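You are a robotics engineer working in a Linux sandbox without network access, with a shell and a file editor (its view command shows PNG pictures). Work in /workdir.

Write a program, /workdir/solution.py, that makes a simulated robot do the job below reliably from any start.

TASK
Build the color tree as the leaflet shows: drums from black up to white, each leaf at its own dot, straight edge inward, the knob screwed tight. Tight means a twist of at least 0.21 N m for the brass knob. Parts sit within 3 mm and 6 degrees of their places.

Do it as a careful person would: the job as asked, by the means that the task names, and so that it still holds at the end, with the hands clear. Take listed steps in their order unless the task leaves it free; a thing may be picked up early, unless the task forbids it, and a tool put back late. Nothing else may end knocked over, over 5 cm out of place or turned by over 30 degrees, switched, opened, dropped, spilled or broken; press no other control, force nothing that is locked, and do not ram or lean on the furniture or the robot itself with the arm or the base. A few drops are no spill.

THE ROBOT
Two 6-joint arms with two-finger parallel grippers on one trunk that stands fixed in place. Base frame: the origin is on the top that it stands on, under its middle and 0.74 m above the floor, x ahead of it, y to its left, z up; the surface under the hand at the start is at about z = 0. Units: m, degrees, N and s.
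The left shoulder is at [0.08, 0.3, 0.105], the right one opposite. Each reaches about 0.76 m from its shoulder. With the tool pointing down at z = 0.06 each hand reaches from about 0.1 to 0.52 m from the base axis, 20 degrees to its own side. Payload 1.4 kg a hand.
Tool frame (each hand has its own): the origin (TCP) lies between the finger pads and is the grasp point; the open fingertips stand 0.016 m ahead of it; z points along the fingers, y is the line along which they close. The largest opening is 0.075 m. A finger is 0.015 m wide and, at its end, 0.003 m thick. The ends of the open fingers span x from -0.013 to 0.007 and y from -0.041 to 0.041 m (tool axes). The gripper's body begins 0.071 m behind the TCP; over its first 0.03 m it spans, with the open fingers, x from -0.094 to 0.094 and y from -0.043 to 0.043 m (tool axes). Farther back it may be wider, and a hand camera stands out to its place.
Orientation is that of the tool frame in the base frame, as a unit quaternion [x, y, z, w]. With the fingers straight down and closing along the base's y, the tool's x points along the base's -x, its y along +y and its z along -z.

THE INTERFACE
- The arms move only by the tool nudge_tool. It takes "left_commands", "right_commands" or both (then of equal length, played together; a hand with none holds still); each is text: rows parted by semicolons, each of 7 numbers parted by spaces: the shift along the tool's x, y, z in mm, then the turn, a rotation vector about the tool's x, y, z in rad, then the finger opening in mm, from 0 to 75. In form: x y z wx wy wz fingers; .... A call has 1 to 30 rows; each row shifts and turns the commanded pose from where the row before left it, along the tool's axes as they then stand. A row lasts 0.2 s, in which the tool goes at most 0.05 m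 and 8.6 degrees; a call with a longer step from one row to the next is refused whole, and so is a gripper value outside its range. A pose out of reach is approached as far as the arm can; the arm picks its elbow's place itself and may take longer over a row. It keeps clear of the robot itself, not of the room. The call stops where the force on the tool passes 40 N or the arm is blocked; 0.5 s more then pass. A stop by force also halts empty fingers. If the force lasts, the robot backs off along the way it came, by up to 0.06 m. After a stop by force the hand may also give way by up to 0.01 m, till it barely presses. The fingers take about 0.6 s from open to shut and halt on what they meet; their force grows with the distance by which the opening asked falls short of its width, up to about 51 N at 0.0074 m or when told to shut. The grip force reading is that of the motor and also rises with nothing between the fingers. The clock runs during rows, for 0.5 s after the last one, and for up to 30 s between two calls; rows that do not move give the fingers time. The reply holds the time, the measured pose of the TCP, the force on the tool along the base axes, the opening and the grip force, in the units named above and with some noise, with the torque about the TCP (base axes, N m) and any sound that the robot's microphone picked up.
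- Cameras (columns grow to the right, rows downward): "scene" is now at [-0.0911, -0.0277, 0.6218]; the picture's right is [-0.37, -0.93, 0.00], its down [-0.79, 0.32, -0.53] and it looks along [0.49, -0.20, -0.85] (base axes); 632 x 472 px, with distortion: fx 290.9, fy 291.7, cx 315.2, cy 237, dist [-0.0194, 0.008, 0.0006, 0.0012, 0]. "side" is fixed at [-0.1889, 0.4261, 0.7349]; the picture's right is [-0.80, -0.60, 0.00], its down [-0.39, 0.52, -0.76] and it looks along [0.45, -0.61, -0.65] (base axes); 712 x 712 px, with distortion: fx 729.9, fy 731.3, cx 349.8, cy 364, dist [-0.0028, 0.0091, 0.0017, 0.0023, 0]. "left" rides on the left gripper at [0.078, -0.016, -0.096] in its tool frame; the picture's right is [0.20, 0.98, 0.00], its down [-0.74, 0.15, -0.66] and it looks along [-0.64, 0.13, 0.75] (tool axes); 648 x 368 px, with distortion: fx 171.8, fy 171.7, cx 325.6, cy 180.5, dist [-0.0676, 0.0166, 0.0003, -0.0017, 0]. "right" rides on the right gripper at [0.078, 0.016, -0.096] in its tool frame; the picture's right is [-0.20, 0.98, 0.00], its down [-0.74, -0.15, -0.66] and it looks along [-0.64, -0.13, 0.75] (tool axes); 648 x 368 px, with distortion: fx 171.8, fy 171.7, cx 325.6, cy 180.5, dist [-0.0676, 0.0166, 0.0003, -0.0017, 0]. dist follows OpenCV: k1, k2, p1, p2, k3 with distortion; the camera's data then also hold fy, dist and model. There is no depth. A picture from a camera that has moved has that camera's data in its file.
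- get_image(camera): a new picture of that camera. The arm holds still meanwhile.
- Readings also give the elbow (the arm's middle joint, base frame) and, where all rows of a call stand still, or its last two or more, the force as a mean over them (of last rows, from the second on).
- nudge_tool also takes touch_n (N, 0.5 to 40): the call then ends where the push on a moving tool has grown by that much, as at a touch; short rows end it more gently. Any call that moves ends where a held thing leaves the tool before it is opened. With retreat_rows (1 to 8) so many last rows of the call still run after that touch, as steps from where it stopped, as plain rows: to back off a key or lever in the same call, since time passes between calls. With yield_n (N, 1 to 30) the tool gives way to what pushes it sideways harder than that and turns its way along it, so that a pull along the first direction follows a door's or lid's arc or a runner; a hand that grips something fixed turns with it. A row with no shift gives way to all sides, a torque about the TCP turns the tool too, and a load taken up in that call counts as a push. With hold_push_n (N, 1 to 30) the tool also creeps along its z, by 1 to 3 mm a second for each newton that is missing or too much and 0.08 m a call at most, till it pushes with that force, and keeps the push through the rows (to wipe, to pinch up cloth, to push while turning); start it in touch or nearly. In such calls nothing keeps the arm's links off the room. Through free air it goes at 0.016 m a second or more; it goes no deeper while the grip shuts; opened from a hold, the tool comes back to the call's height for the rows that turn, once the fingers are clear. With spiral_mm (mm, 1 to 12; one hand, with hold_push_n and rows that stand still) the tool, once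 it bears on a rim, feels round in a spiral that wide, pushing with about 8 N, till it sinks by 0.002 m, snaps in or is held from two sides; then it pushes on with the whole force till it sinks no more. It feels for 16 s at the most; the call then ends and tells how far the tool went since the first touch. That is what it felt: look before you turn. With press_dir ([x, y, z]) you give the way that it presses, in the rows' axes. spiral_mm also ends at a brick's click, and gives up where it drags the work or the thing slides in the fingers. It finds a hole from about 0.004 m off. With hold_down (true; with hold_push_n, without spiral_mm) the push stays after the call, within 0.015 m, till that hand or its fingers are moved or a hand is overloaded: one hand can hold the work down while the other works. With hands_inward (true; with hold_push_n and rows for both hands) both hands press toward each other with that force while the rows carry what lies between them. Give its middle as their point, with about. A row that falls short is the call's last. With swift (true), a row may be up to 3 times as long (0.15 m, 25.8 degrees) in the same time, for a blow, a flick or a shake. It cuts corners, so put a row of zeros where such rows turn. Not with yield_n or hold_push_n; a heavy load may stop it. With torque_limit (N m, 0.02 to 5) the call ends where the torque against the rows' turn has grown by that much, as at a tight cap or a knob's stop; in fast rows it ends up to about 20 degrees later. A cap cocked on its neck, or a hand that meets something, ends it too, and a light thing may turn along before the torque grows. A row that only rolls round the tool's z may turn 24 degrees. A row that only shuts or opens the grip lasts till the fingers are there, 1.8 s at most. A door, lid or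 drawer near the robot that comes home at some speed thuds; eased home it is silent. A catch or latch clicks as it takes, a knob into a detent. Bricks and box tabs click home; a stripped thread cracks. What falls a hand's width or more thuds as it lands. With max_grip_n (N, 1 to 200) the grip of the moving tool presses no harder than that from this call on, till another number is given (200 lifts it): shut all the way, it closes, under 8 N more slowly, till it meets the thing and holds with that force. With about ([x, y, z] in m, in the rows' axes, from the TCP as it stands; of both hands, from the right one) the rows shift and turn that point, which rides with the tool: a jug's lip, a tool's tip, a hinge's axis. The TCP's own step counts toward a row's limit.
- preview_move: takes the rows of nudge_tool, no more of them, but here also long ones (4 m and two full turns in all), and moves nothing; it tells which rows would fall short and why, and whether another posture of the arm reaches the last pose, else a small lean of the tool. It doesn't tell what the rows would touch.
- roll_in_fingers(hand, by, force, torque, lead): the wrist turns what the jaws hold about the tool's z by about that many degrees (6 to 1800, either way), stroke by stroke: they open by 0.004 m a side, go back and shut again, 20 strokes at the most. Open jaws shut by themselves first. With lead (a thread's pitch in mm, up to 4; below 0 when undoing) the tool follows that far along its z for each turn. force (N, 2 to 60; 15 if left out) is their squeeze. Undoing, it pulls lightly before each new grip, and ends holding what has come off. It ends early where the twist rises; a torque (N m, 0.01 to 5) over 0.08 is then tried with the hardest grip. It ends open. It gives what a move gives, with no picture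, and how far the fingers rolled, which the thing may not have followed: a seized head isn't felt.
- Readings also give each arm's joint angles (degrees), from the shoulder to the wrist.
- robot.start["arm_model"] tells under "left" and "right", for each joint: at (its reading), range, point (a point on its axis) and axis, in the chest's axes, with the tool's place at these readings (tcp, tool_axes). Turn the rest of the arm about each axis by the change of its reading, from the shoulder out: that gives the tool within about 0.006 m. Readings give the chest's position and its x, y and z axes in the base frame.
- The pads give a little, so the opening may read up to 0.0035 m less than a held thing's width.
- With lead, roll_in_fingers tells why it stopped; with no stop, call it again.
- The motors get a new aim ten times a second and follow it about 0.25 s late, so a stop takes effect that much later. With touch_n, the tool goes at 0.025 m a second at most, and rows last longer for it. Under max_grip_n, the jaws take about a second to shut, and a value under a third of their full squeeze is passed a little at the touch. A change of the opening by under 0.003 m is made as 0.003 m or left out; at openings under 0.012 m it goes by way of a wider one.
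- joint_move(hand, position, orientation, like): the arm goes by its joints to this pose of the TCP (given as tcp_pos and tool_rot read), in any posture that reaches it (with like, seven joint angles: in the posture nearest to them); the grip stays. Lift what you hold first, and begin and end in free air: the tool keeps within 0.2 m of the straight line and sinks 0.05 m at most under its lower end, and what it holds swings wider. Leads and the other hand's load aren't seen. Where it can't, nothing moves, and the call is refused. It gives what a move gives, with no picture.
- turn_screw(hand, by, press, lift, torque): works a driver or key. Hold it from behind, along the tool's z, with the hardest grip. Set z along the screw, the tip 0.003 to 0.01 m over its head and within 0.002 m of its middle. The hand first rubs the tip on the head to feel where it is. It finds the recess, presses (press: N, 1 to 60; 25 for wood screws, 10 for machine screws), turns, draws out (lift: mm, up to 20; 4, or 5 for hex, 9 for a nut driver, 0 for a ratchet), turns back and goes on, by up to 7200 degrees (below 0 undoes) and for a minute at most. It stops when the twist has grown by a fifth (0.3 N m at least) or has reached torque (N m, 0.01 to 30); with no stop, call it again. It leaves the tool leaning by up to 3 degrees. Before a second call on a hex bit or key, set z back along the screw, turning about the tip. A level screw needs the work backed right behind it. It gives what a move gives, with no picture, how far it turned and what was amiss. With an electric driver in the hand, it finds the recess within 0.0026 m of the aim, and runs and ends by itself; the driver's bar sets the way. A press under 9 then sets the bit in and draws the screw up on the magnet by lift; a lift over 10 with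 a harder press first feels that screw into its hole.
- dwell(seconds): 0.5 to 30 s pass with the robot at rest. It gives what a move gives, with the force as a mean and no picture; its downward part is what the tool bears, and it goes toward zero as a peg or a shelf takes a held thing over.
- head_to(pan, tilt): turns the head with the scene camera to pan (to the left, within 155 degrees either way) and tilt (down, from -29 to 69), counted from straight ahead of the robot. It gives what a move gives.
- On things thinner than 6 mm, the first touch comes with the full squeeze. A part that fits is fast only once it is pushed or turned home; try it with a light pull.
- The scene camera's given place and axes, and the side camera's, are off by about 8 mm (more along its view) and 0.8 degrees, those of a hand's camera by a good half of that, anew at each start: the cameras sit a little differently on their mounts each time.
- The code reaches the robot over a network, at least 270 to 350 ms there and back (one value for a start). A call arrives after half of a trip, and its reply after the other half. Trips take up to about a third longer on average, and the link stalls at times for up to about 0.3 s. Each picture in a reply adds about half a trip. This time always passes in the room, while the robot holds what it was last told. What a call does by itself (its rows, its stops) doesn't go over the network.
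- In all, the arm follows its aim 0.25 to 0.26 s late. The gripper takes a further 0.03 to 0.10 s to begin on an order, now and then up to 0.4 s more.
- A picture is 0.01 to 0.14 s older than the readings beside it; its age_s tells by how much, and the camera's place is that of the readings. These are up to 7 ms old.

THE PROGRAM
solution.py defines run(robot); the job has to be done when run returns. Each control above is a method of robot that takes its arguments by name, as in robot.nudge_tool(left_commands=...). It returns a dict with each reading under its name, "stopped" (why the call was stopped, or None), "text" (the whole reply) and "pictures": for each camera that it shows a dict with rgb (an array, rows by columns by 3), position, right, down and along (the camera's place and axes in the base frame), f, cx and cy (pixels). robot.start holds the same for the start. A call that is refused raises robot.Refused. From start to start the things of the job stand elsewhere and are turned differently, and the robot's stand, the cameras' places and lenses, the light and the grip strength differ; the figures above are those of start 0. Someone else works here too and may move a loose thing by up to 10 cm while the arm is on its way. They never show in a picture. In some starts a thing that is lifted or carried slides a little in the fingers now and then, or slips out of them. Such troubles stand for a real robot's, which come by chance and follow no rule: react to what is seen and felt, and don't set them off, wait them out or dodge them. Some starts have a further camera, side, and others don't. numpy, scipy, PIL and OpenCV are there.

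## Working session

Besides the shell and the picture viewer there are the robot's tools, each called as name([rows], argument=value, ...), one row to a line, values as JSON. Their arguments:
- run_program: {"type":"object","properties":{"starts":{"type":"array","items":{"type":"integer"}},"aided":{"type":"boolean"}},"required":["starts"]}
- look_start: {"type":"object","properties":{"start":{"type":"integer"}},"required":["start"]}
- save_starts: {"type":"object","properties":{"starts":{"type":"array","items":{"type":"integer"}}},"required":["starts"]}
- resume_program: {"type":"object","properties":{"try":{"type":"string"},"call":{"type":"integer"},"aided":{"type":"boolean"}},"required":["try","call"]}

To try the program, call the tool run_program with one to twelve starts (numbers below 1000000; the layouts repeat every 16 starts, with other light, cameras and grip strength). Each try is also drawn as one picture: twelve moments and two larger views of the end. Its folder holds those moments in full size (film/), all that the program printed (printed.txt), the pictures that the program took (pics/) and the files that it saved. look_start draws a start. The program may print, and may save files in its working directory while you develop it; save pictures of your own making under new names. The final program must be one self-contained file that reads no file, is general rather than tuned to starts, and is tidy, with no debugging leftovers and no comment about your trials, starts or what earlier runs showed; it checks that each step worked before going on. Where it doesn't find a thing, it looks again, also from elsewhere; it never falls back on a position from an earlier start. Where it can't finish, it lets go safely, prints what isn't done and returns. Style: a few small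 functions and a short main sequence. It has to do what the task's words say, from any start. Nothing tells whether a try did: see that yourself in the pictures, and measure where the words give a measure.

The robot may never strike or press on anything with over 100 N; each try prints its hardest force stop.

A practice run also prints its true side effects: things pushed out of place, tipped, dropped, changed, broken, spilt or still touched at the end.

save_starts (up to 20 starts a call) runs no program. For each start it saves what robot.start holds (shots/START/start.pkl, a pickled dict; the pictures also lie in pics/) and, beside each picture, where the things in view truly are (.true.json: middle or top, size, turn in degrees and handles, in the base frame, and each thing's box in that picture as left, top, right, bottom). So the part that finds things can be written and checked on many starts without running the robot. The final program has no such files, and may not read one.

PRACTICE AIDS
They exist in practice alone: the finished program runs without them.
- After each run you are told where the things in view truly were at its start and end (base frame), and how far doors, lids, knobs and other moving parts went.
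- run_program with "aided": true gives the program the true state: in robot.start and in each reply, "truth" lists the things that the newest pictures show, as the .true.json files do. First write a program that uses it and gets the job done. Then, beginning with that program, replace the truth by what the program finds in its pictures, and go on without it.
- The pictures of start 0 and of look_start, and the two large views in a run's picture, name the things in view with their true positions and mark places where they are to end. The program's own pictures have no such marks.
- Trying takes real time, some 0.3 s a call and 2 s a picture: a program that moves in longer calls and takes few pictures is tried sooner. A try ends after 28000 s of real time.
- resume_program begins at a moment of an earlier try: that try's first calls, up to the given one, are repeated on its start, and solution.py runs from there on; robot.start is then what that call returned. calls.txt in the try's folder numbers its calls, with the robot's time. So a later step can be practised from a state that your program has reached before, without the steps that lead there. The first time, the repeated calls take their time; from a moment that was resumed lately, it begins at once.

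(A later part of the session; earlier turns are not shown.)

```bash
cd /workdir && cat mk.sh && wc -l src/* dev/*.py && cat dev/full.py dev/dbg.py
```

```text
#!/bin/bash
# ./mk.sh dev/xxx.py : debug build with an experiment main (dev/full.py = whole job)
cat src/[a-z]*_*.py dev/layouts.py dev/dbg.py "$@" > solution.py; python3 -m py_compile solution.py
   129 src/a_geom.py
    89 src/b_arm.py
   183 src/c_view.py
   171 src/d_kit.py
    57 src/e_belief.py
   102 src/f_world.py
   210 src/g_motion.py
   133 src/h1_find.py
   108 src/h2_look.py
   231 src/i_rounds.py
   247 src/j_leaves.py
    47 src/z_main.py
    38 dev/base.py
    21 dev/cam.py
    89 dev/dbg.py
    20 dev/e1.py
    27 dev/e2.py
    28 dev/e3.py
    25 dev/e4.py
    39 dev/e5.py
    19 dev/fit.py
     1 dev/full.py
    37 dev/k.py
    12 dev/kin.py
     3 dev/layouts.py
    50 dev/lib.py
    16 dev/m.py
     7 dev/mk_truth.py
     7 dev/sv.py
    48 dev/t1.py
    25 dev/t10.py
    12 dev/t11.py
    14 dev/t12.py
    20 dev/t13.py
    14 dev/t14.py
    15 dev/t15.py
    10 dev/t16.py
    13 dev/t17.py
    14 dev/t18.py
     7 dev/t19.py
    26 dev/t2.py
    19 dev/t20.py
    13 dev/t21.py
    15 dev/t22.py
    10 dev/t23.py
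    12 dev/t24.py
    24 dev/t25.py
    20 dev/t3.py
    41 dev/t4.py
    29 dev/t5.py
    29 dev/t6.py
    51 dev/t7.py
     6 dev/t8.py
    26 dev/t9.py
     7 dev/tr.py
     9 dev/x0.py
    21 dev/x1.py
    24 dev/x2.py
    46 dev/x3.py
    21 dev/x4.py
    11 dev/x5.py
    25 dev/x6.py
  2823 total
run=guarded(run)

import pickle, time, traceback, os
np.set_printoptions(precision=1,suppress=True,linewidth=200)
DBG={'ims':[],'log':[],'truth':{},'n':0,'t':0,'calls':0,'views':[]}
NAMES={'foot':'color tree foot','disc':'top disc','knob':'brass knob'}|{d:d+' drum' for d in DRUMS}|{h:h+' hue leaf' for h in HUES}
def true_pose(name,t):
    k=KIT[name]
    if name in HUES: return flat(t[0],t[1],t[3],t[2])@pose((-k.widths.max()/2,0,-LEAF_HEIGHT/2))
    return flat(t[0],t[1],t[3],t[2]-(ROD_TOP/2 if name=='foot' else k.height/2))
def layout_of(start):
    f=[t for t in start['truth'] if t['name']=='color tree foot'][0]
    return min(LAYOUTS,key=lambda l:length(np.array(l['color tree foot'][:2])-f['centre'][:2]))
def seed(world,lay,noise=.006):
    rng=np.random.default_rng(1)
    for n in NAMES:
        if n in HUES: continue
        T=true_pose(n,lay[NAMES[n]]);T[2,3]=0;T[:2,3]+=rng.normal(size=2)*noise
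        world.add(n,T,spread([9,9,.2],[.1,.1,2 if n=='foot' else 0]))
    for side,hs in ((0,['green','red','purple','yellow']),(1,['blue','pink','orange','teal'])):
        T=true_pose(hs[1],lay[NAMES[hs[1]]])@inv(Holder.seats[1]);T[2,3]=0;T[:2,3]+=rng.normal(size=2)*noise
        world.add(HOLDERS[side],T,spread([9,9,.2],[.1,.1,2]))
        for h,s in zip(hs,Holder.seats): world.add(h,s,spread([1,.4,.5],[3,1,.5]),HOLDERS[side])
def note(*a):
    s=' '.join(f'{x:.3f}' if isinstance(x,float) else str(x) for x in a)
    DBG['log'].append(f"[{DBG['t']:.0f}s c{DBG['calls']}] "+s)
def say(*a):
    note(*a);print(DBG['log'][-1])
def debug_look(world,view,reply):
    DBG['calls']+=1;DBG['n']+=1;view.n=DBG['n']
    view.truth={t['name']:[*t['centre'],t['yaw'],t['tilt']] for t in reply.get('truth') or []}
    DBG['truth'].update(view.truth)
    pic=dict(reply['pictures'][view.camera])
    DBG['views'].append(dict(n=view.n,camera=view.camera,picture=pic,truth=view.truth,values=dict(world.belief.values),parent=dict(world.parent),
        where={k:world.where(k) for k in [*world.parent,*SIDE]},angles={s:a.angles for s,a in world.arms.items()},width={s:a.width for s,a in world.arms.items()},cov=world.belief.cov.astype(np.float32),rows=dict(world.belief.rows)))
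def mm(T): v=vector(T);return np.r_[v[:3]*1000,np.degrees(v[3:])]
def debug_fit(world,view,name,fit,expected):
    n=getattr(view,'n',0);txt=f'{n} {view.camera[0]} {name} {fit.match:.2f}/{fit.count}'
    t=getattr(view,'truth',{}).get(NAMES.get(name));extra=''
    if t and fit.count:
        T=true_pose(name,t);e=mm(inv(T)@view.pose@fit.seen);extra=f' vs truth {(place(view.pose@fit.seen)-place(T))*1000} {e[3:] if name in HUES or name=="foot" else ""} tilt {t[4]}'
    note('  fit',txt,'' if fit.good else 'BAD','inn',mm(inv(expected)@fit.seen),extra)
    uv=getattr(fit,'uv',view.pixels(place(expected)[None]));ag=getattr(fit,'agree',[0])
    ins=uv[(uv>0).all(1)&(uv<view.rgb.shape[1::-1]).all(1)]
    if not len(ins): ins=np.array([view.centre])
    lo,hi=ins.min(0),ins.max(0);half=max(((hi-lo)/2).max()+10,30);sc=150/half;c=(lo+hi)/2
    M=np.array([[sc,0,150-sc*c[0]],[0,sc,150-sc*c[1]]])
    v=cv2.warpAffine(view.rgb[...,::-1].clip(0,255).astype(np.uint8),M,(300,300),flags=cv2.INTER_CUBIC)
    m=cv2.warpAffine(view.free,M,(300,300))<.5;v[m]=v[m]*.8+[40,0,0]
    for u,w in zip(uv,ag): cv2.circle(v,tuple((M@[*u,1]).round().astype(int).clip(-9999,9999)),1,(0,255,0) if w>.35 else (0,0,255),-1)
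    cv2.putText(v,txt,(3,13),0,.45,(0,255,255) if fit.good else (0,0,255),1)
    DBG['ims'].append(v)
def debug_reply(arm,reply):
    DBG['t']=reply['time_s'];DBG['calls']+=1
    heard=[l for l in reply['text'].split('\n') if 'heard' in l]
    s=arm.side
    note('    ',s,'at',(place(arm.read)*1000).round(),'err',(place(arm.read)-place(arm.aim))*1000,f'{np.degrees(length(vector(inv(arm.aim)@arm.read)[3:])):.1f}','F',np.array(reply[s+'_contact_force']),'M',reply[s+'_moment'],'w',reply[s+'_gripper_width'],reply[s+'_grip_force'])
    DBG.setdefault('replies',[]).append(dict(n=DBG['calls'],side=s,aim=arm.aim,read=arm.read,F=reply[s+'_contact_force'],M=reply[s+'_moment'],text=reply['text'][:1500]))
    odd=[l for l in reply['text'].split('\n') if l and not l.startswith(('left','right','time_s','chest','head pan','stopped','heard'))]
    if odd: say('  ?',str(odd)[:200])
    if reply['stopped'] and 'torque grew' in reply['stopped'] and not heard: return note('  !',reply['stopped'][:30])
    if heard or reply['stopped']: say('  !',s,heard,reply['stopped'])
def debug_dump():
    open('log.txt','w').write('\n'.join(DBG['log'])+'\n')
    ims=DBG['ims']
    for k in range(0,len(ims),20):
        p=ims[k:k+20];p=p+[p[0]*0]*(-len(p)%5)
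        cv2.imwrite(f'fits{k//20:02d}.jpg',np.vstack([np.hstack(p[i:i+5]) for i in range(0,len(p),5)]),[1,90])
    for v in DBG['views']: v['picture']['rgb']=cv2.imencode('.png',v['picture']['rgb'])[1]
    pickle.dump(DBG.get('replies'),open('replies.pkl','wb'))
    pickle.dump(DBG['views'],open('views.pkl','wb'))
def guarded(f):
    def run(robot):
        try: f(robot)
        except Exception: say(traceback.format_exc()[-700:])
        say('cpu',time.process_time());debug_dump()
    return run
def debug_chances(world,view,name,poses,scores):
    if not len(scores): DBG['chance']=(-9,-9,np.zeros(3));return note('  find',name,'nothing')
    b=scores.argmax();far=length(place(poses)-place(poses[b]))>(.035 if isinstance(KIT[name],Round) else .1)
    DBG['chance']=(scores[b],scores[far].max(initial=-9),place(poses[b]));DBG.setdefault('chances',[]).append((name,*DBG['chance']))
    note('  find',name,f'{scores[b]:.2f} next {scores[far].max(initial=-9):.2f}',place(poses[b])*1000,yaw(poses[b]).round())
def debug_leaf(view,hue):
    t,f=view.truth.get(NAMES[hue]),view.truth.get(NAMES['foot'])
    if not t or not f: return ''
    F=true_pose('foot',f);F[2,3]=0
    return f"true {mm(inv(F@seat(hue))@true_pose(hue,t))[[0,1,2,5]]} tilt {t[4]}"
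def debug_survey(world):
    lay=min(LAYOUTS,key=lambda l:length(np.array(l['color tree foot'][:2])-place(world.where('foot'))[:2]))
    return np.array([length(place(world.where(n))[:2]-place(true_pose(n,lay[NAMES[n]]))[:2])*1000 for n in NAMES]).round()
```

```bash
cd /workdir && cat src/a_geom.py src/b_arm.py src/c_view.py
```

```text
"""Builds the colour tree: drums, leaves, top disc and brass knob."""
import itertools

import cv2
import numpy as np
from scipy.optimize import linear_sum_assignment
from scipy.spatial.transform import Rotation

# ---------------------------------------------------------------- geometry

X, Y, Z = np.eye(3)
SLABS = np.array([X, Y, Z, (X + Y) / 2 ** .5, (X - Y) / 2 ** .5])


def pose(place=(0, 0, 0), turn=np.eye(3)):
    out = np.zeros(np.broadcast_shapes(np.shape(place)[:-1], turn.shape[:-2]) + (4, 4))
    out[..., :3, :3], out[..., :3, 3], out[..., 3, 3] = turn, place, 1
    return out


def turn(axis, degrees):
    angle = np.radians(degrees)[..., None, None]
    cross = np.array([[0, -axis[2], axis[1]], [axis[2], 0, -axis[0]], [-axis[1], axis[0], 0]])
    return np.eye(3) + np.sin(angle) * cross + (1 - np.cos(angle)) * (cross @ cross)


def flat(x, y, yaw=0.0, z=0.0):
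    return pose(np.stack(np.broadcast_arrays(x, y, z), -1), turn(Z, yaw))


def motion(v):
    """The pose for a shift v[:3] and a rotation vector v[3:]."""
    return pose(v[..., :3], Rotation.from_rotvec(v[..., 3:]).as_matrix())


def vector(t):
    return np.concatenate([t[..., :3, 3], Rotation.from_matrix(t[..., :3, :3]).as_rotvec()], -1)


def inv(t):
    return np.linalg.inv(t)


def apply(t, points):
    shift = t[..., :3, 3] if np.ndim(points) == 1 else t[..., None, :3, 3]
    return np.asarray(points) @ np.swapaxes(t[..., :3, :3], -1, -2) + shift


def place(t):
    return t[..., :3, 3]


def bearing(v):
    return np.degrees(np.arctan2(v[..., 1], v[..., 0]))


def yaw(t):
    return bearing(t[..., :3, 0])


def tilt(t):
    return np.degrees(np.arccos(np.clip(t[..., 2, 2], -1, 1)))


def wrap(degrees):
    return (degrees + 180) % 360 - 180


def length(v):
    return np.linalg.norm(v, axis=-1)


def unit(v):
    return v / (length(v)[..., None] + 1e-12)


def grid(*ranges):
    """All combinations of the ranges' values, one array for each range."""
    return [values.ravel() for values in np.meshgrid(*ranges, indexing="ij")]


def raised(t, height):
    return pose(np.multiply.outer(height, Z)) @ t


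def backed(t, way):
    return t @ pose(-way * Z)


def spread(mm, degrees):
    """A pose covariance from standard deviations along and about the three axes."""
    return np.diag(np.r_[np.ones(3) * mm / 1000, np.radians(np.ones(3) * degrees)] ** 2) + 1e-14 * np.eye(6)


def block(low, high, frame=np.eye(4)):
    """A solid: the inverse of its middle's pose, and its half widths along the slab directions."""
    low, high = np.array(low, float), np.array(high, float)
    return inv(frame @ pose((low + high) / 2)), np.abs(SLABS) @ np.abs(high - low) / 2


def post(radius, low, high, frame=np.eye(4)):
    return inv(frame @ pose(Z * (low + high) / 2)), np.where(SLABS[:, 2], (high - low) / 2, radius)


def distance(points, solids):
    """How far each point lies outside the nearest solid."""
    nearest = np.full(points.shape[:-1], 1.0)
    for back, half in solids:
        outside = np.abs(apply(back, points) @ SLABS.T) - half
        level, upright = outside[..., [0, 1, 3, 4]].max(-1), outside[..., 2]
        gap = np.where((level > 0) & (upright > 0), np.hypot(level, upright), np.maximum(level, upright))
        nearest = np.minimum(nearest, gap)
    return nearest


def shadowed(eye, points, solids, centres, radii):
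    """Which points are hidden from the eye by one of the solids or balls."""
    rays = points - eye
    share = np.clip(rays @ (centres - eye).T / (rays ** 2).sum(1)[:, None], 0, 1)
    hidden = (length(eye + share[..., None] * rays[:, None] - centres) < radii).any(1)
    for back, half in solids:
        start = apply(back, points) @ SLABS.T
        ray = apply(back, eye) @ SLABS.T - start + 1e-12
        a, b = (-half - start) / ray, (half - start) / ray
        enter, leave = np.minimum(a, b).max(1), np.maximum(a, b).min(1)
        hidden |= (enter < 1) & (leave > np.maximum(enter, .01))
    return hidden


# ---------------------------------------------------------------- the arms' kinematics and bodies

SIDE = {"left": 1, "right": -1}
OTHER = {"left": "right", "right": "left"}
LIMITS = np.array([[-148, 173], [-88, 118], [2, 175], [-88, 88], [8, 172], [-118, 118]], float)
UPPER_ARM, FOREARM, WRIST, TCP = .264, np.array([.245, .06]), .0739, np.array([.044, 0, .1664])
LINK_BALLS = {0: [(0, 0, -60, 56), (5, 0, 0, 56)],
              1: [(0, 0, 55, 38), (0, 0, 110, 38), (0, 0, 160, 48), (0, 0, 210, 56)],
              2: [(0, 0, 0, 60), (-45, 0, 40, 56)] + [(-60, 0, z, 38) for z in (100, 150, 200)],
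              3: [(0, 0, 0, 46), (0, 0, 40, 46)],
              4: [(0, 0, 0, 46), (0, 0, 40, 40)]}
HAND_BALLS = [(x, y, -88, 29) for x in (-18, -66) for y in (-22, 22)] + [(25, 0, -112, 20), (55, 0, -110, 18)]
FINGER_BALLS = [(3, 2, 12, 4), (-5, 2, 12, 4), (1, 3, 1, 6), (-13, 2, 1, 6), (-2, 6, -16, 10), (-22, 4, -16, 10),
                (-9, 11, -42, 18), (-42, 8, -46, 17)]
NO_BALLS = np.zeros((0, 4))
HEAD_POLE = [post(.055, 0, .11), post(.03, 0, .7, pose(.08 * Z, turn(Y, -14)))]


def arm_base(side):
    return np.array([.06, .3 * SIDE[side], .105])


def tool(spot, heading, lean):
    """A tool pose with level jaws whose fingers lean from straight down toward the heading."""
    return pose(spot, turn(Z, heading) @ turn(Y, 180 - lean))


def links(side, q):
    """The frames of the six joints, each after its turn, and of the tool."""
    s, q = SIDE[side], np.moveaxis(q, -1, 0)
    steps = [pose(arm_base(side), turn(Z, -s * q[0])), pose(.02 * X, turn(Y, q[1])),
             pose(UPPER_ARM * Z, turn(Y, q[2])), pose((-FOREARM[1], 0, FOREARM[0]), turn(Y, q[3])),
             pose(WRIST * Z, turn(X, s * (90 - q[4]))), pose(turn=turn(Z, -s * q[5])), pose(TCP)]
    frames = [steps[0]]
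    for step in steps[1:]:
        frames.append(frames[-1] @ step)
    return frames


def joints(side, t):
    """The joint angles for tool poses; out of reach, the elbow's angle falls below its range."""
    s, x, z = SIDE[side], t[..., :3, 0], t[..., :3, 2]
    wrist = apply(t, -TCP) - arm_base(side)
    out = unit(wrist * [1, 1, 0])
    pitch = np.arctan2((z * out).sum(-1), z[..., 2]) % (2 * np.pi)
    ahead = (wrist * out).sum(-1) - .02 - WRIST * np.sin(pitch)
    above = wrist[..., 2] - WRIST * np.cos(pitch)
    fore = length(FOREARM)
    cosine = (ahead ** 2 + above ** 2 - UPPER_ARM ** 2 - fore ** 2) / (2 * UPPER_ARM * fore)
    bend = np.arccos(np.clip(cosine, -1, 1))
    shoulder = np.arctan2(ahead, above) - np.arctan2(fore * np.sin(bend), UPPER_ARM + fore * np.cos(bend))
    elbow = bend + np.arctan2(FOREARM[1], FOREARM[0])
    hinge = out * np.cos(pitch)[..., None] - Z * np.sin(pitch)[..., None]
    roll = np.arctan2((x * np.cross(z, hinge)).sum(-1), (x * hinge).sum(-1))
    swing = np.arcsin(np.clip((z * np.cross(Z, out)).sum(-1), -1, 1))
    return np.degrees(np.stack([-s * np.radians(bearing(out)), shoulder, np.where(cosine < .97, elbow, .97 - cosine),
                                pitch - shoulder - elbow, np.pi / 2 + s * swing, -s * roll], -1))


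def slack(q):
    """Degrees left to the nearest joint limit."""
    return np.minimum(q - LIMITS[:, 0], LIMITS[:, 1] - q).min(-1)


def torques(side, frames, spot, force):
    """The torque (N m) of a force at a spot on each joint, in the sense of its angle."""
    axes = (-SIDE[side] * Z, Y, Y, Y, -SIDE[side] * X, -SIDE[side] * Z)
    return np.stack([(np.cross(spot - place(frame), force) * (frame[..., :3, :3] @ axis)).sum(-1)
                     for frame, axis in zip(frames, axes)], -1)


def weight_torques(side, q):
    frames = links(side, q)
    spots = [place(frame) for frame in frames]
    masses = [(1, .8, (spots[1] + spots[2]) / 2), (2, 1, (spots[2] + spots[3]) / 2), (3, .4, spots[4]),
              (5, .9, apply(frames[5], .05 * Z))]
    return sum(torques(side, frames, spot, -9.8 * mass * Z) * (np.arange(6) <= link) for link, mass, spot in masses)


def body(side, q, opening, load=NO_BALLS):
    """The arm as balls (x, y, z, radius); load holds further balls in the tool frame."""
    fingers = [(x, sign * (y + opening / 2), z, r) for x, y, z, r in FINGER_BALLS for sign in (1, -1)]
    hand = np.array(HAND_BALLS + [(78, -16 * SIDE[side], -96, 19)] + fingers) / 1000
    groups = {link: np.array(balls) / 1000 for link, balls in LINK_BALLS.items()} | {6: np.vstack([hand, load])}
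    frames = links(side, q)
    centres = np.concatenate([apply(frames[link], balls[:, :3]) for link, balls in groups.items()], -2)
    return centres, np.concatenate([balls[:, 3] for balls in groups.values()])


# ---------------------------------------------------------------- fitting outlines to pictures

def tone(rgb):
    """Brightness and two colour axes on a log scale, so that steps hardly depend on the light."""
    return np.log(np.asarray(rgb, np.float32) + 20) @ np.float32([[.33, 1, .5], [.33, -1, .5], [.33, 0, -1]])


def chroma(rgb):
    return (tone(rgb) * [0, 1, 1]).round(2)


def edge(points, along, outward, step=(0, 0, 0), weight=1.0):
    """Outline samples: place, tangent, outward direction, expected step in tone inward, weight."""
    out = np.zeros((len(points), 13))
    out[:, :3], out[:, 3:6], out[:, 6:9] = points, unit(np.array(along, float)), unit(np.array(outward, float))
    out[:, 9:12], out[:, 12] = unit(np.array(step, float)), weight
    return out


def line(a, b, outward, count, **more):
    share = (np.arange(count)[:, None] + .5) / count
    return edge(a + share * np.subtract(b, a), np.subtract(b, a), outward, **more)


def ring(centre, radius, count, **more):
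    angle = (np.arange(count) + .5) * 2 * np.pi / count
    outward = np.stack([np.cos(angle), np.sin(angle), 0 * angle], 1)
    return edge(centre + radius * outward, np.cross(Z, outward), outward, **more)


class Fit:
    """A thing's pose in the camera frame, what the picture alone tells of it, and how well it matched."""

    def __init__(self, seen, information=None, pull=None, match=0, count=0, score=0):
        self.seen, self.information, self.pull = seen, information, pull
        self.match, self.count, self.score = match, count, score


class View:
    def __init__(self, picture):
        self.rgb = cv2.GaussianBlur(picture["rgb"].astype(np.float32), (0, 0), .6)
        self.tone = tone(self.rgb)
        self.focal = np.array([picture["f"], picture.get("fy", picture["f"])])
        self.centre = np.array([picture["cx"], picture["cy"]])
        self.dist = np.array(picture.get("dist", np.zeros(5)), float)
        axes = np.array([picture["right"], picture["down"], picture["along"]], float).T
        self.given = pose(picture["position"], Rotation.from_matrix(axes).as_matrix())
        self.pose = self.given
        self.free = np.zeros(self.rgb.shape[:2], np.float32)
        self.free[2:-2, 2:-2] = 1

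    def pixels(self, points):
        """Where points of the camera frame show; those far outside the view land off the picture."""
        xy = points[..., :2] / np.maximum(points[..., 2:], 1e-3)
        x, y = np.moveaxis(np.clip(xy, -4, 4), -1, 0)
        k1, k2, p1, p2, k3 = self.dist
        r = x * x + y * y
        gain = 1 + r * (k1 + r * (k2 + r * k3))
        u = x * gain + 2 * p1 * x * y + p2 * (r + 2 * x * x)
        v = y * gain + p1 * (r + 2 * y * y) + 2 * p2 * x * y
        return np.stack([u, v], -1) * self.focal + self.centre

    def read(self, image, uv):
        count = uv.size // 2
        rows = np.resize(uv.astype(np.float32), (count // 512 + 1, 512, 2))
        values = cv2.remap(image, rows, None, cv2.INTER_LINEAR).reshape(-1, *image.shape[2:])
        return values[:count].reshape(uv.shape[:-1] + image.shape[2:])

    def colours(self, points):
        """The colours at points of the base frame, and whether each is in sight."""
        uv = self.pixels(apply(inv(self.pose), points))
        return self.read(self.rgb, uv), self.read(self.free, uv) > .99

    def cover(self, points, margin):
        """Leaves out the part of the picture that a convex body covers (points in the camera frame)."""
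        hull = cv2.convexHull(self.pixels(points).round().astype(np.int32))
        cv2.fillConvexPoly(self.free, hull, 0)
        cv2.polylines(self.free, [hull], True, 0, 2 * margin + 1)

    def tones(self, poses, points):
        """The tones at a thing's points, for each of many poses of the thing."""
        parts = np.array_split(inv(self.pose) @ poses, len(poses) // 4000 + 1)
        return np.concatenate([self.read(self.tone, self.pixels(apply(seen, points))) for seen in parts])

    def scan(self, outline, poses, gap):
        """How well an outline shows at each of many poses, by the steps in tone across it."""
        inner, outer = (self.tones(poses, outline[:, :3] + way * outline[:, 6:9]) for way in (-gap, gap))
        size, signed = length(inner - outer), ((inner - outer) * outline[:, 9:12]).sum(-1)
        score = np.where(outline[:, 9:12].any(1), signed, size) / (size + .15)
        return (score * inner.any(-1) * outer.any(-1)).mean(1)

    def lay(self, outline, seen):
        """An outline's pixels, outward normals, and the pixels' change with a small motion of the thing."""
        points = outline[:, :3]
        uv = self.pixels(apply(seen, points))
        slope = np.stack([self.pixels(apply(seen, points + 1e-5 * a)) - uv for a in (X, Y, Z)], 2) / 1e-5
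        along = unit(np.einsum("nij,nj->ni", slope, outline[:, 3:6]))
        normal = along[:, ::-1] * [1, -1]
        normal *= np.sign(np.einsum("ni,nij,nj->n", normal, slope, outline[:, 6:9]) + 1e-9)[:, None]
        return uv, normal, np.concatenate([slope, np.cross(points[:, None], slope)], 2)

    def edge_maps(self, outline, uv, normal, reach, blur):
        """For each sample, how much the places around it look like its edge."""
        smooth = cv2.GaussianBlur(self.tone, (0, 0), blur)
        grid = np.stack(np.meshgrid(*[np.arange(-reach, reach + 1)] * 2), -1).reshape(-1, 2)
        at = uv[:, None] + grid
        gx, gy = (self.read(cv2.Sobel(smooth, -1, *d) * (blur + .6) / 3.2, at) for d in ((1, 0), (0, 1)))
        nx, ny = normal.astype(np.float32).T[:, :, None, None]
        across, along = -(gx * nx + gy * ny), np.linalg.norm(gx * ny - gy * nx, axis=2)
        size = np.linalg.norm(across, axis=2)
        signed = np.einsum("npc,nc->np", across, outline[:, 9:12].astype(np.float32))
        score = np.where(outline[:, 9:12].any(1)[:, None], signed, size) - along
        return np.maximum(score / (size + along + .1), -.2) * (self.read(self.free, at) > .5)

    def search(self, outline, seen, doubt, keep):
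        """The likeliest few poses within the doubt, by a random search that narrows."""
        uv, normal, slope = self.lay(outline, seen)
        root = np.linalg.cholesky(doubt)
        moves = (slope @ root).astype(np.float32)
        wide = np.percentile(np.linalg.norm(moves, axis=2), 90)
        reach = int(np.clip(3 * wide, 3, 45))
        maps = self.edge_maps(outline, uv, normal, reach, np.clip(wide / 8, .6, 1.3))
        rows = np.arange(len(outline))[:, None]
        chance = np.random.default_rng(0)
        tries = chance.normal(size=(int(np.clip(150 * wide ** 2, 1000, 12000)), 6)) * 1.2
        for narrow in (2.5, 1.5, 1, .6, 0):
            shift = np.clip(np.rint(moves @ tries.T.astype(np.float32)), -reach, reach).astype(int) + reach
            score = maps[rows, shift[:, 1] * (2 * reach + 1) + shift[:, 0]].sum(0) - .5 * (tries ** 2).sum(1)
            order = np.argsort(-score)[:400]
            best = []
            while len(order) and len(best) < keep + 8 * narrow:
                best.append(tries[order[0]])
                apart = np.abs(shift[:, :, order] - shift[:, :, order[:1]]).sum(1).mean(0)
                order = order[apart > 1.5]
            jitter = chance.normal(size=(80, len(best), 6)) * chance.uniform(.3, 2, (80, len(best), 1))
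            tries = np.vstack([best, (best + jitter * min(narrow / wide, .5)).reshape(-1, 6)])
        return [seen @ motion(root @ b) for b in best]

    def nearest_edges(self, outline, uv, normal, reach):
        """How far along its normal each sample's edge lies, and how clear that edge is."""
        offsets = np.arange(-reach - 1.5, reach + 1.51, .5)
        at = uv[:, None] + normal[:, None] * offsets[:, None]
        profile = self.read(self.rgb, at)
        size = np.linalg.norm(profile[:, :-2] - profile[:, 2:], axis=2)
        tones = tone(profile)
        step = tones[:, :-4] - tones[:, 4:]
        signed = np.einsum("npc,nc->np", step, outline[:, 9:12])
        clear = np.where(outline[:, 9:12].any(1)[:, None], signed, np.linalg.norm(step, axis=2))
        before, here, after = size[:, :-2], size[:, 1:-1], size[:, 2:]
        clear = np.maximum(clear, 0) * (here > before) * (here >= after) * (self.read(self.free, at)[:, 2:-2] > .5)
        clear = clear ** 2 / (clear ** 2 + .05 ** 2) * (1 + .3 * np.minimum(clear, 1)) / 1.3
        pick = np.arange(len(uv)), (clear * np.exp(-.5 * (offsets[2:-2] / reach) ** 2)).argmax(1)
        finer = .25 * (before - after)[pick] / np.minimum((before - 2 * here + after)[pick], -1e-6)
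        return offsets[2:-2][pick[1]] + np.clip(finer, -.3, .3), clear[pick]

    def refine(self, outline, seen, expected, doubt):
        firm = np.linalg.inv(doubt)
        for reach in (3, 2.5, 2, 1.5, 1.5, 1.5):
            uv, normal, slope = self.lay(outline, seen)
            gap, clear = self.nearest_edges(outline, uv, normal, reach)
            rows = np.einsum("ni,nij->nj", normal, slope)
            off, change = vector(inv(expected) @ seen), np.zeros(6)
            for _ in range(3):
                agree = clear / (1 + ((gap - rows @ change) / (.35 * reach)) ** 2) ** 2
                weight = agree * outline[:, 12] / .5 ** 2
                information = rows.T @ (rows * weight[:, None])
                change = np.linalg.solve(information + firm, rows.T @ (weight * gap) - firm @ off)
            seen = seen @ motion(change)
        count = (self.read(self.free, uv) > .5).sum()
        pull = firm @ (off + change)
        fit = Fit(seen, information, pull, agree.sum() / max(count, 1), count, agree.sum() - .5 * (off + change) @ pull)
        fit.uv, fit.agree = uv, agree  #DBG
        return fit

    def fit(self, outline, where, doubt, keep=4):
        """Fits the outline of a thing that should be near a pose of the base frame."""
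        expected = inv(self.pose) @ where
        if len(outline) < 8 or self.colours(apply(where, outline[:, :3]))[1].sum() < 8:
            return Fit(expected)
        fits = [self.refine(outline, seen, expected, doubt) for seen in self.search(outline, expected, doubt, keep)]
        return max(fits, key=lambda fit: fit.score)
```

```bash
cd /workdir && cat src/d_kit.py src/e_belief.py src/f_world.py
```

```text
# ---------------------------------------------------------------- the shapes of the fingers and the kit

FINGER_BACK = np.array([[6.7, 3.3, 12.5], [6.7, 5, 3.5], [6.7, 7.2, -8.5], [6.7, 13.7, -25.5], [6, 25.2, -50.5]]) / 1000
FINGER_PAD = np.array([[-9.8, .4, 12.5], [-17.8, .4, 3.5], [-25.8, .4, -8.5], [-37.8, .4, -25.5]]) / 1000
FINGER_TIP = np.array([[6.7, .5, 16.5], [6.7, 2.5, 16.5]]) / 1000
FINGER_ROOT = np.array([[6, 27, -70], [6, 0, -70], [-60, 0, -60]]) / 1000
PALM = np.array([[x, y, z] for x in (.012, -.09) for y in (-.06, .06) for z in (-.056, -.085)])

FOOT_RADIUS, FOOT_TOP, ROD_TOP, ROD_RADIUS = .098, .026, .173, .004
DOT_CIRCLE, DOT_RADIUS = .0806, .0076
CHIP_WIDTH, CHIP_HEIGHT, TAB_HEIGHT, LEAF_HEIGHT, LEAF_HALF = .021, .0234, .015, .132, .002
TAB_INNER, TAB_OUTER = .0015, .0405
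LEAF_SEAT = np.array([.024, 0, .012])
WOOD = (200, 165, 115)
HUES = {"yellow": (232, 205, 85), "green": (65, 145, 75), "teal": (60, 155, 150), "blue": (50, 85, 165),
        "purple": (110, 60, 130), "pink": (215, 135, 160), "red": (190, 55, 50), "orange": (220, 135, 65)}
DARKER, LIGHTER = (-1, 0, 0), (1, 0, 0)


def finger(points, opening, sign):
    return (points + Y * opening / 2) * [1, sign, 1]


def finger_outline(opening):
    parts = []
    for sign in (1, -1):
        for points, outward, count in ((FINGER_BACK, sign * Y, 4), (FINGER_PAD, -sign * Y, 4), (FINGER_TIP, X + Z, 2)):
            points = finger(points, opening, sign)
            parts += [line(a, b, outward, count, step=DARKER, weight=.3) for a, b in zip(points, points[1:])]
    return np.vstack(parts)


def seat(hue):
    """Where a leaf stands in the foot's frame: the dots follow each other in the order of HUES."""
    return flat(0, 0, 45 * list(HUES).index(hue)) @ pose(LEAF_SEAT)


class Foot:
    balls = np.zeros((0, 4))

    def outline(self, eye):
        parts = []
        for index, hue in enumerate(HUES.values()):
            out, side, _ = turn(Z, 45 * index).T
            parts.append(ring(out * DOT_CIRCLE + Z * FOOT_TOP, DOT_RADIUS, 14, step=tone(hue) - tone(WOOD)))
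            for sign in (1, -1):
                at = Z * FOOT_TOP + sign * side * .003
                parts.append(line(at + out * .028, at + out * .061, sign * side, 4, step=DARKER, weight=.05))
        return np.vstack(parts)

    def solids(self, frame):
        return [post(FOOT_RADIUS, 0, FOOT_TOP, frame), post(ROD_RADIUS, 0, ROD_TOP, frame)]


class Round:
    """A drum, the disc or the knob; its frame lies in the middle of its underside."""

    def __init__(self, radius, height, bevel, hole, colour):
        self.radius, self.height, self.bevel, self.hole, self.colour = radius, height, bevel, hole, colour
        self.balls = np.array([[0, 0, height / 2, radius]])

    def outline(self, eye):
        step = chroma(self.colour)
        rim = ring(np.zeros(3), self.radius - self.bevel, 32, step=step, weight=.3)
        out = rim[:, 6:9].copy()
        ray = eye - rim[:, :3] - Z * self.height / 2
        normal = unit(np.sign(ray[:, 2:]) * (out * ray[:, 2:] - Z * (ray * out).sum(1)[:, None]))
        rim[:, :3] += self.bevel * normal + Z * np.where(normal[:, 2:] > 0, self.height - self.bevel, self.bevel)
        rim[:, 6:9] = normal
        parts = [rim]
        if eye[2] > self.height:
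            crease = ring(Z * (self.height - .3 * self.bevel), self.radius - .3 * self.bevel, 24, weight=.1)
            parts.append(crease[(crease[:, 6:9] @ eye) > self.radius + .3 * length(eye[:2])])
            if self.hole:
                parts.append(ring(Z * self.height, self.hole, 10, step=DARKER, weight=.3))
        grazing = np.degrees(np.arccos(min(self.radius / length(eye[:2]), 1)))
        for sign in (1, -1):
            out = turn(Z, bearing(eye) + sign * grazing) @ X
            parts.append(line(out * self.radius + Z * self.bevel, out * self.radius + Z * (self.height - self.bevel),
                              out, round(self.height / .004), step=step, weight=.3))
        return np.vstack(parts)

    def solids(self, frame):
        return [post(self.radius, 0, self.height, frame)]


class Leaf:
    """Its frame lies at the foot of the straight edge: x points to the stepped edge, z up."""

    def __init__(self, hue, rows):
        self.colour, self.widths = HUES[hue], CHIP_WIDTH * np.array(rows)
        self.levels = TAB_HEIGHT + CHIP_HEIGHT * np.arange(len(rows) + 1)
        corners = [(TAB_INNER, 0), (TAB_OUTER, 0), (TAB_OUTER, TAB_HEIGHT)]
        for width, low, high in zip(self.widths, self.levels, self.levels[1:]):
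            corners += [(width, low), (width, high)]
        corners += [(0, LEAF_HEIGHT), (0, TAB_HEIGHT), (TAB_INNER, TAB_HEIGHT)]
        self.corners = np.insert(list(dict.fromkeys(corners)), 1, 0, 1)
        self.balls = np.array([(x, 0, z, .007) for width, z in zip([.042, *self.widths], self.levels - .008)
                               for x in np.arange(.006, width, .015)])

    def outline(self, eye):
        near = LEAF_HALF * Y * np.sign(eye[1])
        neck = np.array([[TAB_INNER, 0, TAB_HEIGHT], [TAB_OUTER, 0, TAB_HEIGHT]])
        onto_chips = dict(outward=-Z, step=tone(self.colour) - tone((230, 230, 230)), weight=.3)
        parts = [line(*neck + near, count=4, **onto_chips)]
        for end, out in zip(neck, (-X, X)):
            if (eye - end) @ out > 0:
                parts.append(line(end - near, end + near, count=2, **onto_chips))
        for before, a, b in zip(np.roll(self.corners, 1, 0), self.corners, np.roll(self.corners, -1, 0)):
            out, last = np.cross(Y, unit(b - a)), np.cross(Y, unit(a - before))
            count, facing = round(length(b - a) / .006), (eye - a) @ out > 0
            style = dict(step=chroma(self.colour) if max(a[2], b[2]) > TAB_HEIGHT else (0, 0, 0), weight=.3)
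            face = -near if facing else near
            parts.append(line(a + face, b + face, out + unit(face), count, **style))
            if facing != ((eye - a) @ last > 0) and out @ (a - before) > 0:
                parts.append(line(a - near, a + near, out + last, 2, **style))
        return np.vstack(parts)

    def solids(self, frame):
        return [block((0, -LEAF_HALF, 0), (self.widths.max(), LEAF_HALF, LEAF_HEIGHT), frame)]


class Holder:
    """Its frame lies under its middle, turned as its leaves are."""
    half, height = np.array([.04, .095]), .024
    seats = [pose((-.021, y, .010)) for y in (.069, .023, -.023, -.069)]

    def outline(self, eye):
        parts = []
        for out in (X, Y, -X, -Y):
            side = np.cross(Z, out)
            middle, reach = out * (np.abs(out[:2]) @ self.half), side * (np.abs(side[:2]) @ self.half)
            for at in [middle + Z * self.height] + [middle] * int((eye - middle) @ out > 0):
                parts.append(line(at - reach, at + reach, out, round(length(reach) / .006), weight=.1))
        return np.vstack(parts)

    def solids(self, frame):
        return [block((*-self.half, 0), (*self.half, self.height), frame)]


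class Leaflet:
    """Its frame lies in the middle of its lower edge."""
    half, height, slope = .21, .297, turn(Y, 28)

    def outline(self, eye):
        up, ends = self.slope @ Z * self.height, (-self.half * Y, self.half * Y)
        sides = [line(end, end + up / 2, end, 8, step=LIGHTER, weight=.02) for end in ends]
        return np.vstack(sides + [line(*ends, -X - Z, 24, step=LIGHTER, weight=.02)])

    def solids(self, frame):
        return [block((-.005, -self.half, 0), (.06, self.half, self.height), frame @ pose(turn=self.slope))]


HOLDERS = ["first holder", "second holder"]
LEAF_PLACES = [(holder, place_in_holder) for holder in HOLDERS for place_in_holder in Holder.seats]
DRUMS = ["black", "dark grey", "light grey", "white"]
LEAF_STEPS = [["blue", "teal", "green"], ["purple", "yellow"], ["pink", "red", "orange"]]
KIT = {"foot": Foot(), "leaflet": Leaflet(), HOLDERS[0]: Holder(), HOLDERS[1]: Holder(),
       "disc": Round(.028, .014, .001, .005, WOOD), "knob": Round(.016, .018, .003, 0, (170, 125, 40)),
       "black": Round(.019, .031, .001, .005, (35, 35, 35)), "dark grey": Round(.019, .028, .001, .005, (90, 90, 90)),
       "light grey": Round(.019, .032, .001, .005, (170, 170, 170)),
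       "white": Round(.019, .029, .001, .005, (235, 235, 235))}
KIT |= {hue: Leaf(hue, rows) for hue, rows in {
    "yellow": (2, 2, 3, 4, 4), "green": (2, 3, 4, 3, 2), "teal": (2, 3, 3, 3, 2), "blue": (3, 4, 3, 2, 2),
    "purple": (3, 4, 4, 3, 2), "pink": (2, 2, 3, 4, 3), "red": (3, 4, 4, 3, 2), "orange": (2, 3, 4, 4, 2)}.items()}


def title(name):
    return name + (" drum" if name in DRUMS else " leaf" if name in HUES else "")


# ---------------------------------------------------------------- what is known, and how well

def shifted(value, change):
    return value @ motion(change) if value.ndim == 2 else value + change


class Belief:
    """Named poses and offsets with one joint covariance: an extended Kalman filter."""

    def __init__(self):
        self.values, self.rows, self.cov = {}, {}, np.zeros((0, 0))

    def put(self, name, value, cov):
        if name not in self.rows:
            self.rows[name] = len(self.cov) + np.arange(len(cov))
            self.cov = np.pad(self.cov, (0, len(cov)))
        self.values[name] = value
        self.loosen(name, cov, keep=0)

    def loosen(self, name, cov, keep=1.0):
        rows = self.rows[name]
        self.cov[rows] *= np.reshape(keep, (-1, 1))
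        self.cov[:, rows] *= keep
        self.cov[np.ix_(rows, rows)] += cov

    def slope(self, function):
        """The pose that a function makes of the values, and its change with each of them."""
        used = set()
        base = function(lambda name: used.add(name) or self.values[name])
        slope = np.zeros((6, len(self.cov)))
        for name in used:
            varied = self.values | {name: shifted(self.values[name], 1e-6 * np.eye(len(self.rows[name])))}
            slope[:, self.rows[name]] = vector(inv(base) @ function(varied.get)).T / 1e-6
        return base, slope

    def doubt(self, function):
        slope = self.slope(function)[1]
        return slope @ self.cov @ slope.T

    def redefine(self, name, function):
        self.values[name], slope = self.slope(function)
        change = np.eye(len(self.cov))
        change[self.rows[name]] = slope
        self.cov = change @ self.cov @ change.T

    def observe(self, function, fit, noise):
        """Takes in a measurement of the function's pose."""
        before, change = self.values, np.zeros(len(self.cov))
        for _ in range(2):
            expected, slope = self.slope(function)
            share = self.cov @ slope.T @ inv(np.eye(6) + fit.information @ (slope @ self.cov @ slope.T + noise))
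            change = share @ (fit.information @ (vector(inv(expected) @ fit.seen) + slope @ change) + fit.pull)
            self.values = {name: shifted(value, change[self.rows[name]]) for name, value in before.items()}
        self.cov -= share @ fit.information @ slope @ self.cov
        self.cov = (self.cov + self.cov.T) / 2


class Trouble(Exception):
    """A step that did not work."""


class World:
    """The robot, the things found so far, and what each of them is fixed to."""

    def __init__(self, robot):
        self.robot, self.belief, self.parent, self.shade = robot, Belief(), {}, {}
        self.fences, self.chance = [], np.random.default_rng(0)
        self.home, self.weight = None, 10
        self.arms = {side: Arm(self, side) for side in SIDE}
        self.add("head", View(robot.start["pictures"]["scene"]).given, spread(0, 0))
        self.add("scene eye", np.eye(4), spread([5, 5, 9], .6), "head")

    def add(self, name, local, cov, parent=None):
        self.belief.put(name, local, cov)
        self.parent[name] = parent

    def forget(self, name):
        self.parent.pop(name, None)

    def swap(self, a, b):
        for table in (self.belief.values, self.belief.rows, self.parent):
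            table[a], table[b] = table[b], table[a]

    def where(self, name, get=None):
        get = get or self.belief.values.get
        if name in self.arms:
            return self.arms[name].tool(get)
        return self.where(self.parent[name], get) @ get(name) if self.parent[name] else get(name)

    def between(self, frame, name):
        """The function that gives a thing's pose in another's frame."""
        return lambda get=None: (inv(self.where(frame, get)) if frame else np.eye(4)) @ self.where(name, get)

    def fasten(self, name, parent, doubt):
        self.belief.redefine(name, self.between(parent, name))
        self.belief.loosen(name, doubt)
        self.parent[name] = parent

    def solids(self, without=()):
        standing = [name for name in self.parent if name in KIT and name not in without]
        return HEAD_POLE + [solid for name in standing for solid in KIT[name].solids(self.where(name))]

    def on(self, parent):
        return [name for name in KIT if self.parent.get(name) == parent]

    def fence_in(self):
        """Keeps the arms high wherever they go beyond the stretch of the table that holds the kit."""
        across = [place(self.where(name))[1] for name in KIT if name in self.parent]
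        left, right = max(*across, .3) + .13, min(*across, -.3) - .13
        self.fences = [block((-1, left, 0), (1, 2, .22)), block((-1, -2, 0), (1, right, .22))]

    def look(self, camera):
        reply = self.robot.get_image(camera=camera)
        view = View(reply["pictures"][camera])
        view.camera = camera
        if camera == "scene":
            self.belief.values["head"] = view.given
        else:
            self.arms[camera].arrive(view.given @ inv(self.arms[camera].mount))
            self.arms[camera].mask(view)
        view.pose = self.where(camera + " eye")
        view.white = np.median(view.tones(pose(self.open_spots(view, .03)), [np.zeros(3)]), (0, 1))
        debug_look(self, view, reply)  #DBG
        return view

    def hidden(self, view, points, without=()):
        bodies = [arm.body() for side, arm in self.arms.items() if side != view.camera]
        centres, radii = (np.concatenate(part) for part in zip(*bodies))
        return shadowed(place(view.pose), points, self.solids(without), centres, radii)

    def open_spots(self, view, step, height=0.0):
        """The free spots of the table within reach over which the view shows a point at that height."""
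        spots = place(flat(*grid(np.arange(-.12, .6, step), np.arange(-.8, .8, step))))
        spots = spots[np.min([length(spots - arm_base(side)) for side in SIDE], 0) < .62]
        spots = spots[view.colours(spots + height * Z)[1]]
        spots = spots[distance(spots, self.solids()) > .012]
        return spots[~self.hidden(view, spots + height * Z)]

    def outline(self, view, name, where):
        outline = KIT[name].outline(apply(inv(where), place(view.pose)))
        return outline[~self.hidden(view, apply(where, outline[:, :3] + .0005 * Z), [name])]

    def measure(self, view, name, outline, noise, least):
        """Fits an outline where the thing is expected and, if it matches well enough, learns from it."""
        seen = self.between(view.camera + " eye", name)
        view.pose = self.where(view.camera + " eye")
        fit = view.fit(outline, self.where(name), 2 * (self.belief.doubt(seen) + noise))
        fit.good = fit.match > least and fit.count >= 15
        debug_fit(self, view, name, fit, seen())  #DBG
        if fit.good:
            self.belief.observe(seen, fit, noise)
            view.pose = self.where(view.camera + " eye")
        return fit

    def sight(self, view, name, least=.25):
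        noise = spread(.3, .1) if name == "foot" else spread(.6, .4)
        return self.measure(view, name, self.outline(view, name, self.where(name)), noise, least)
```

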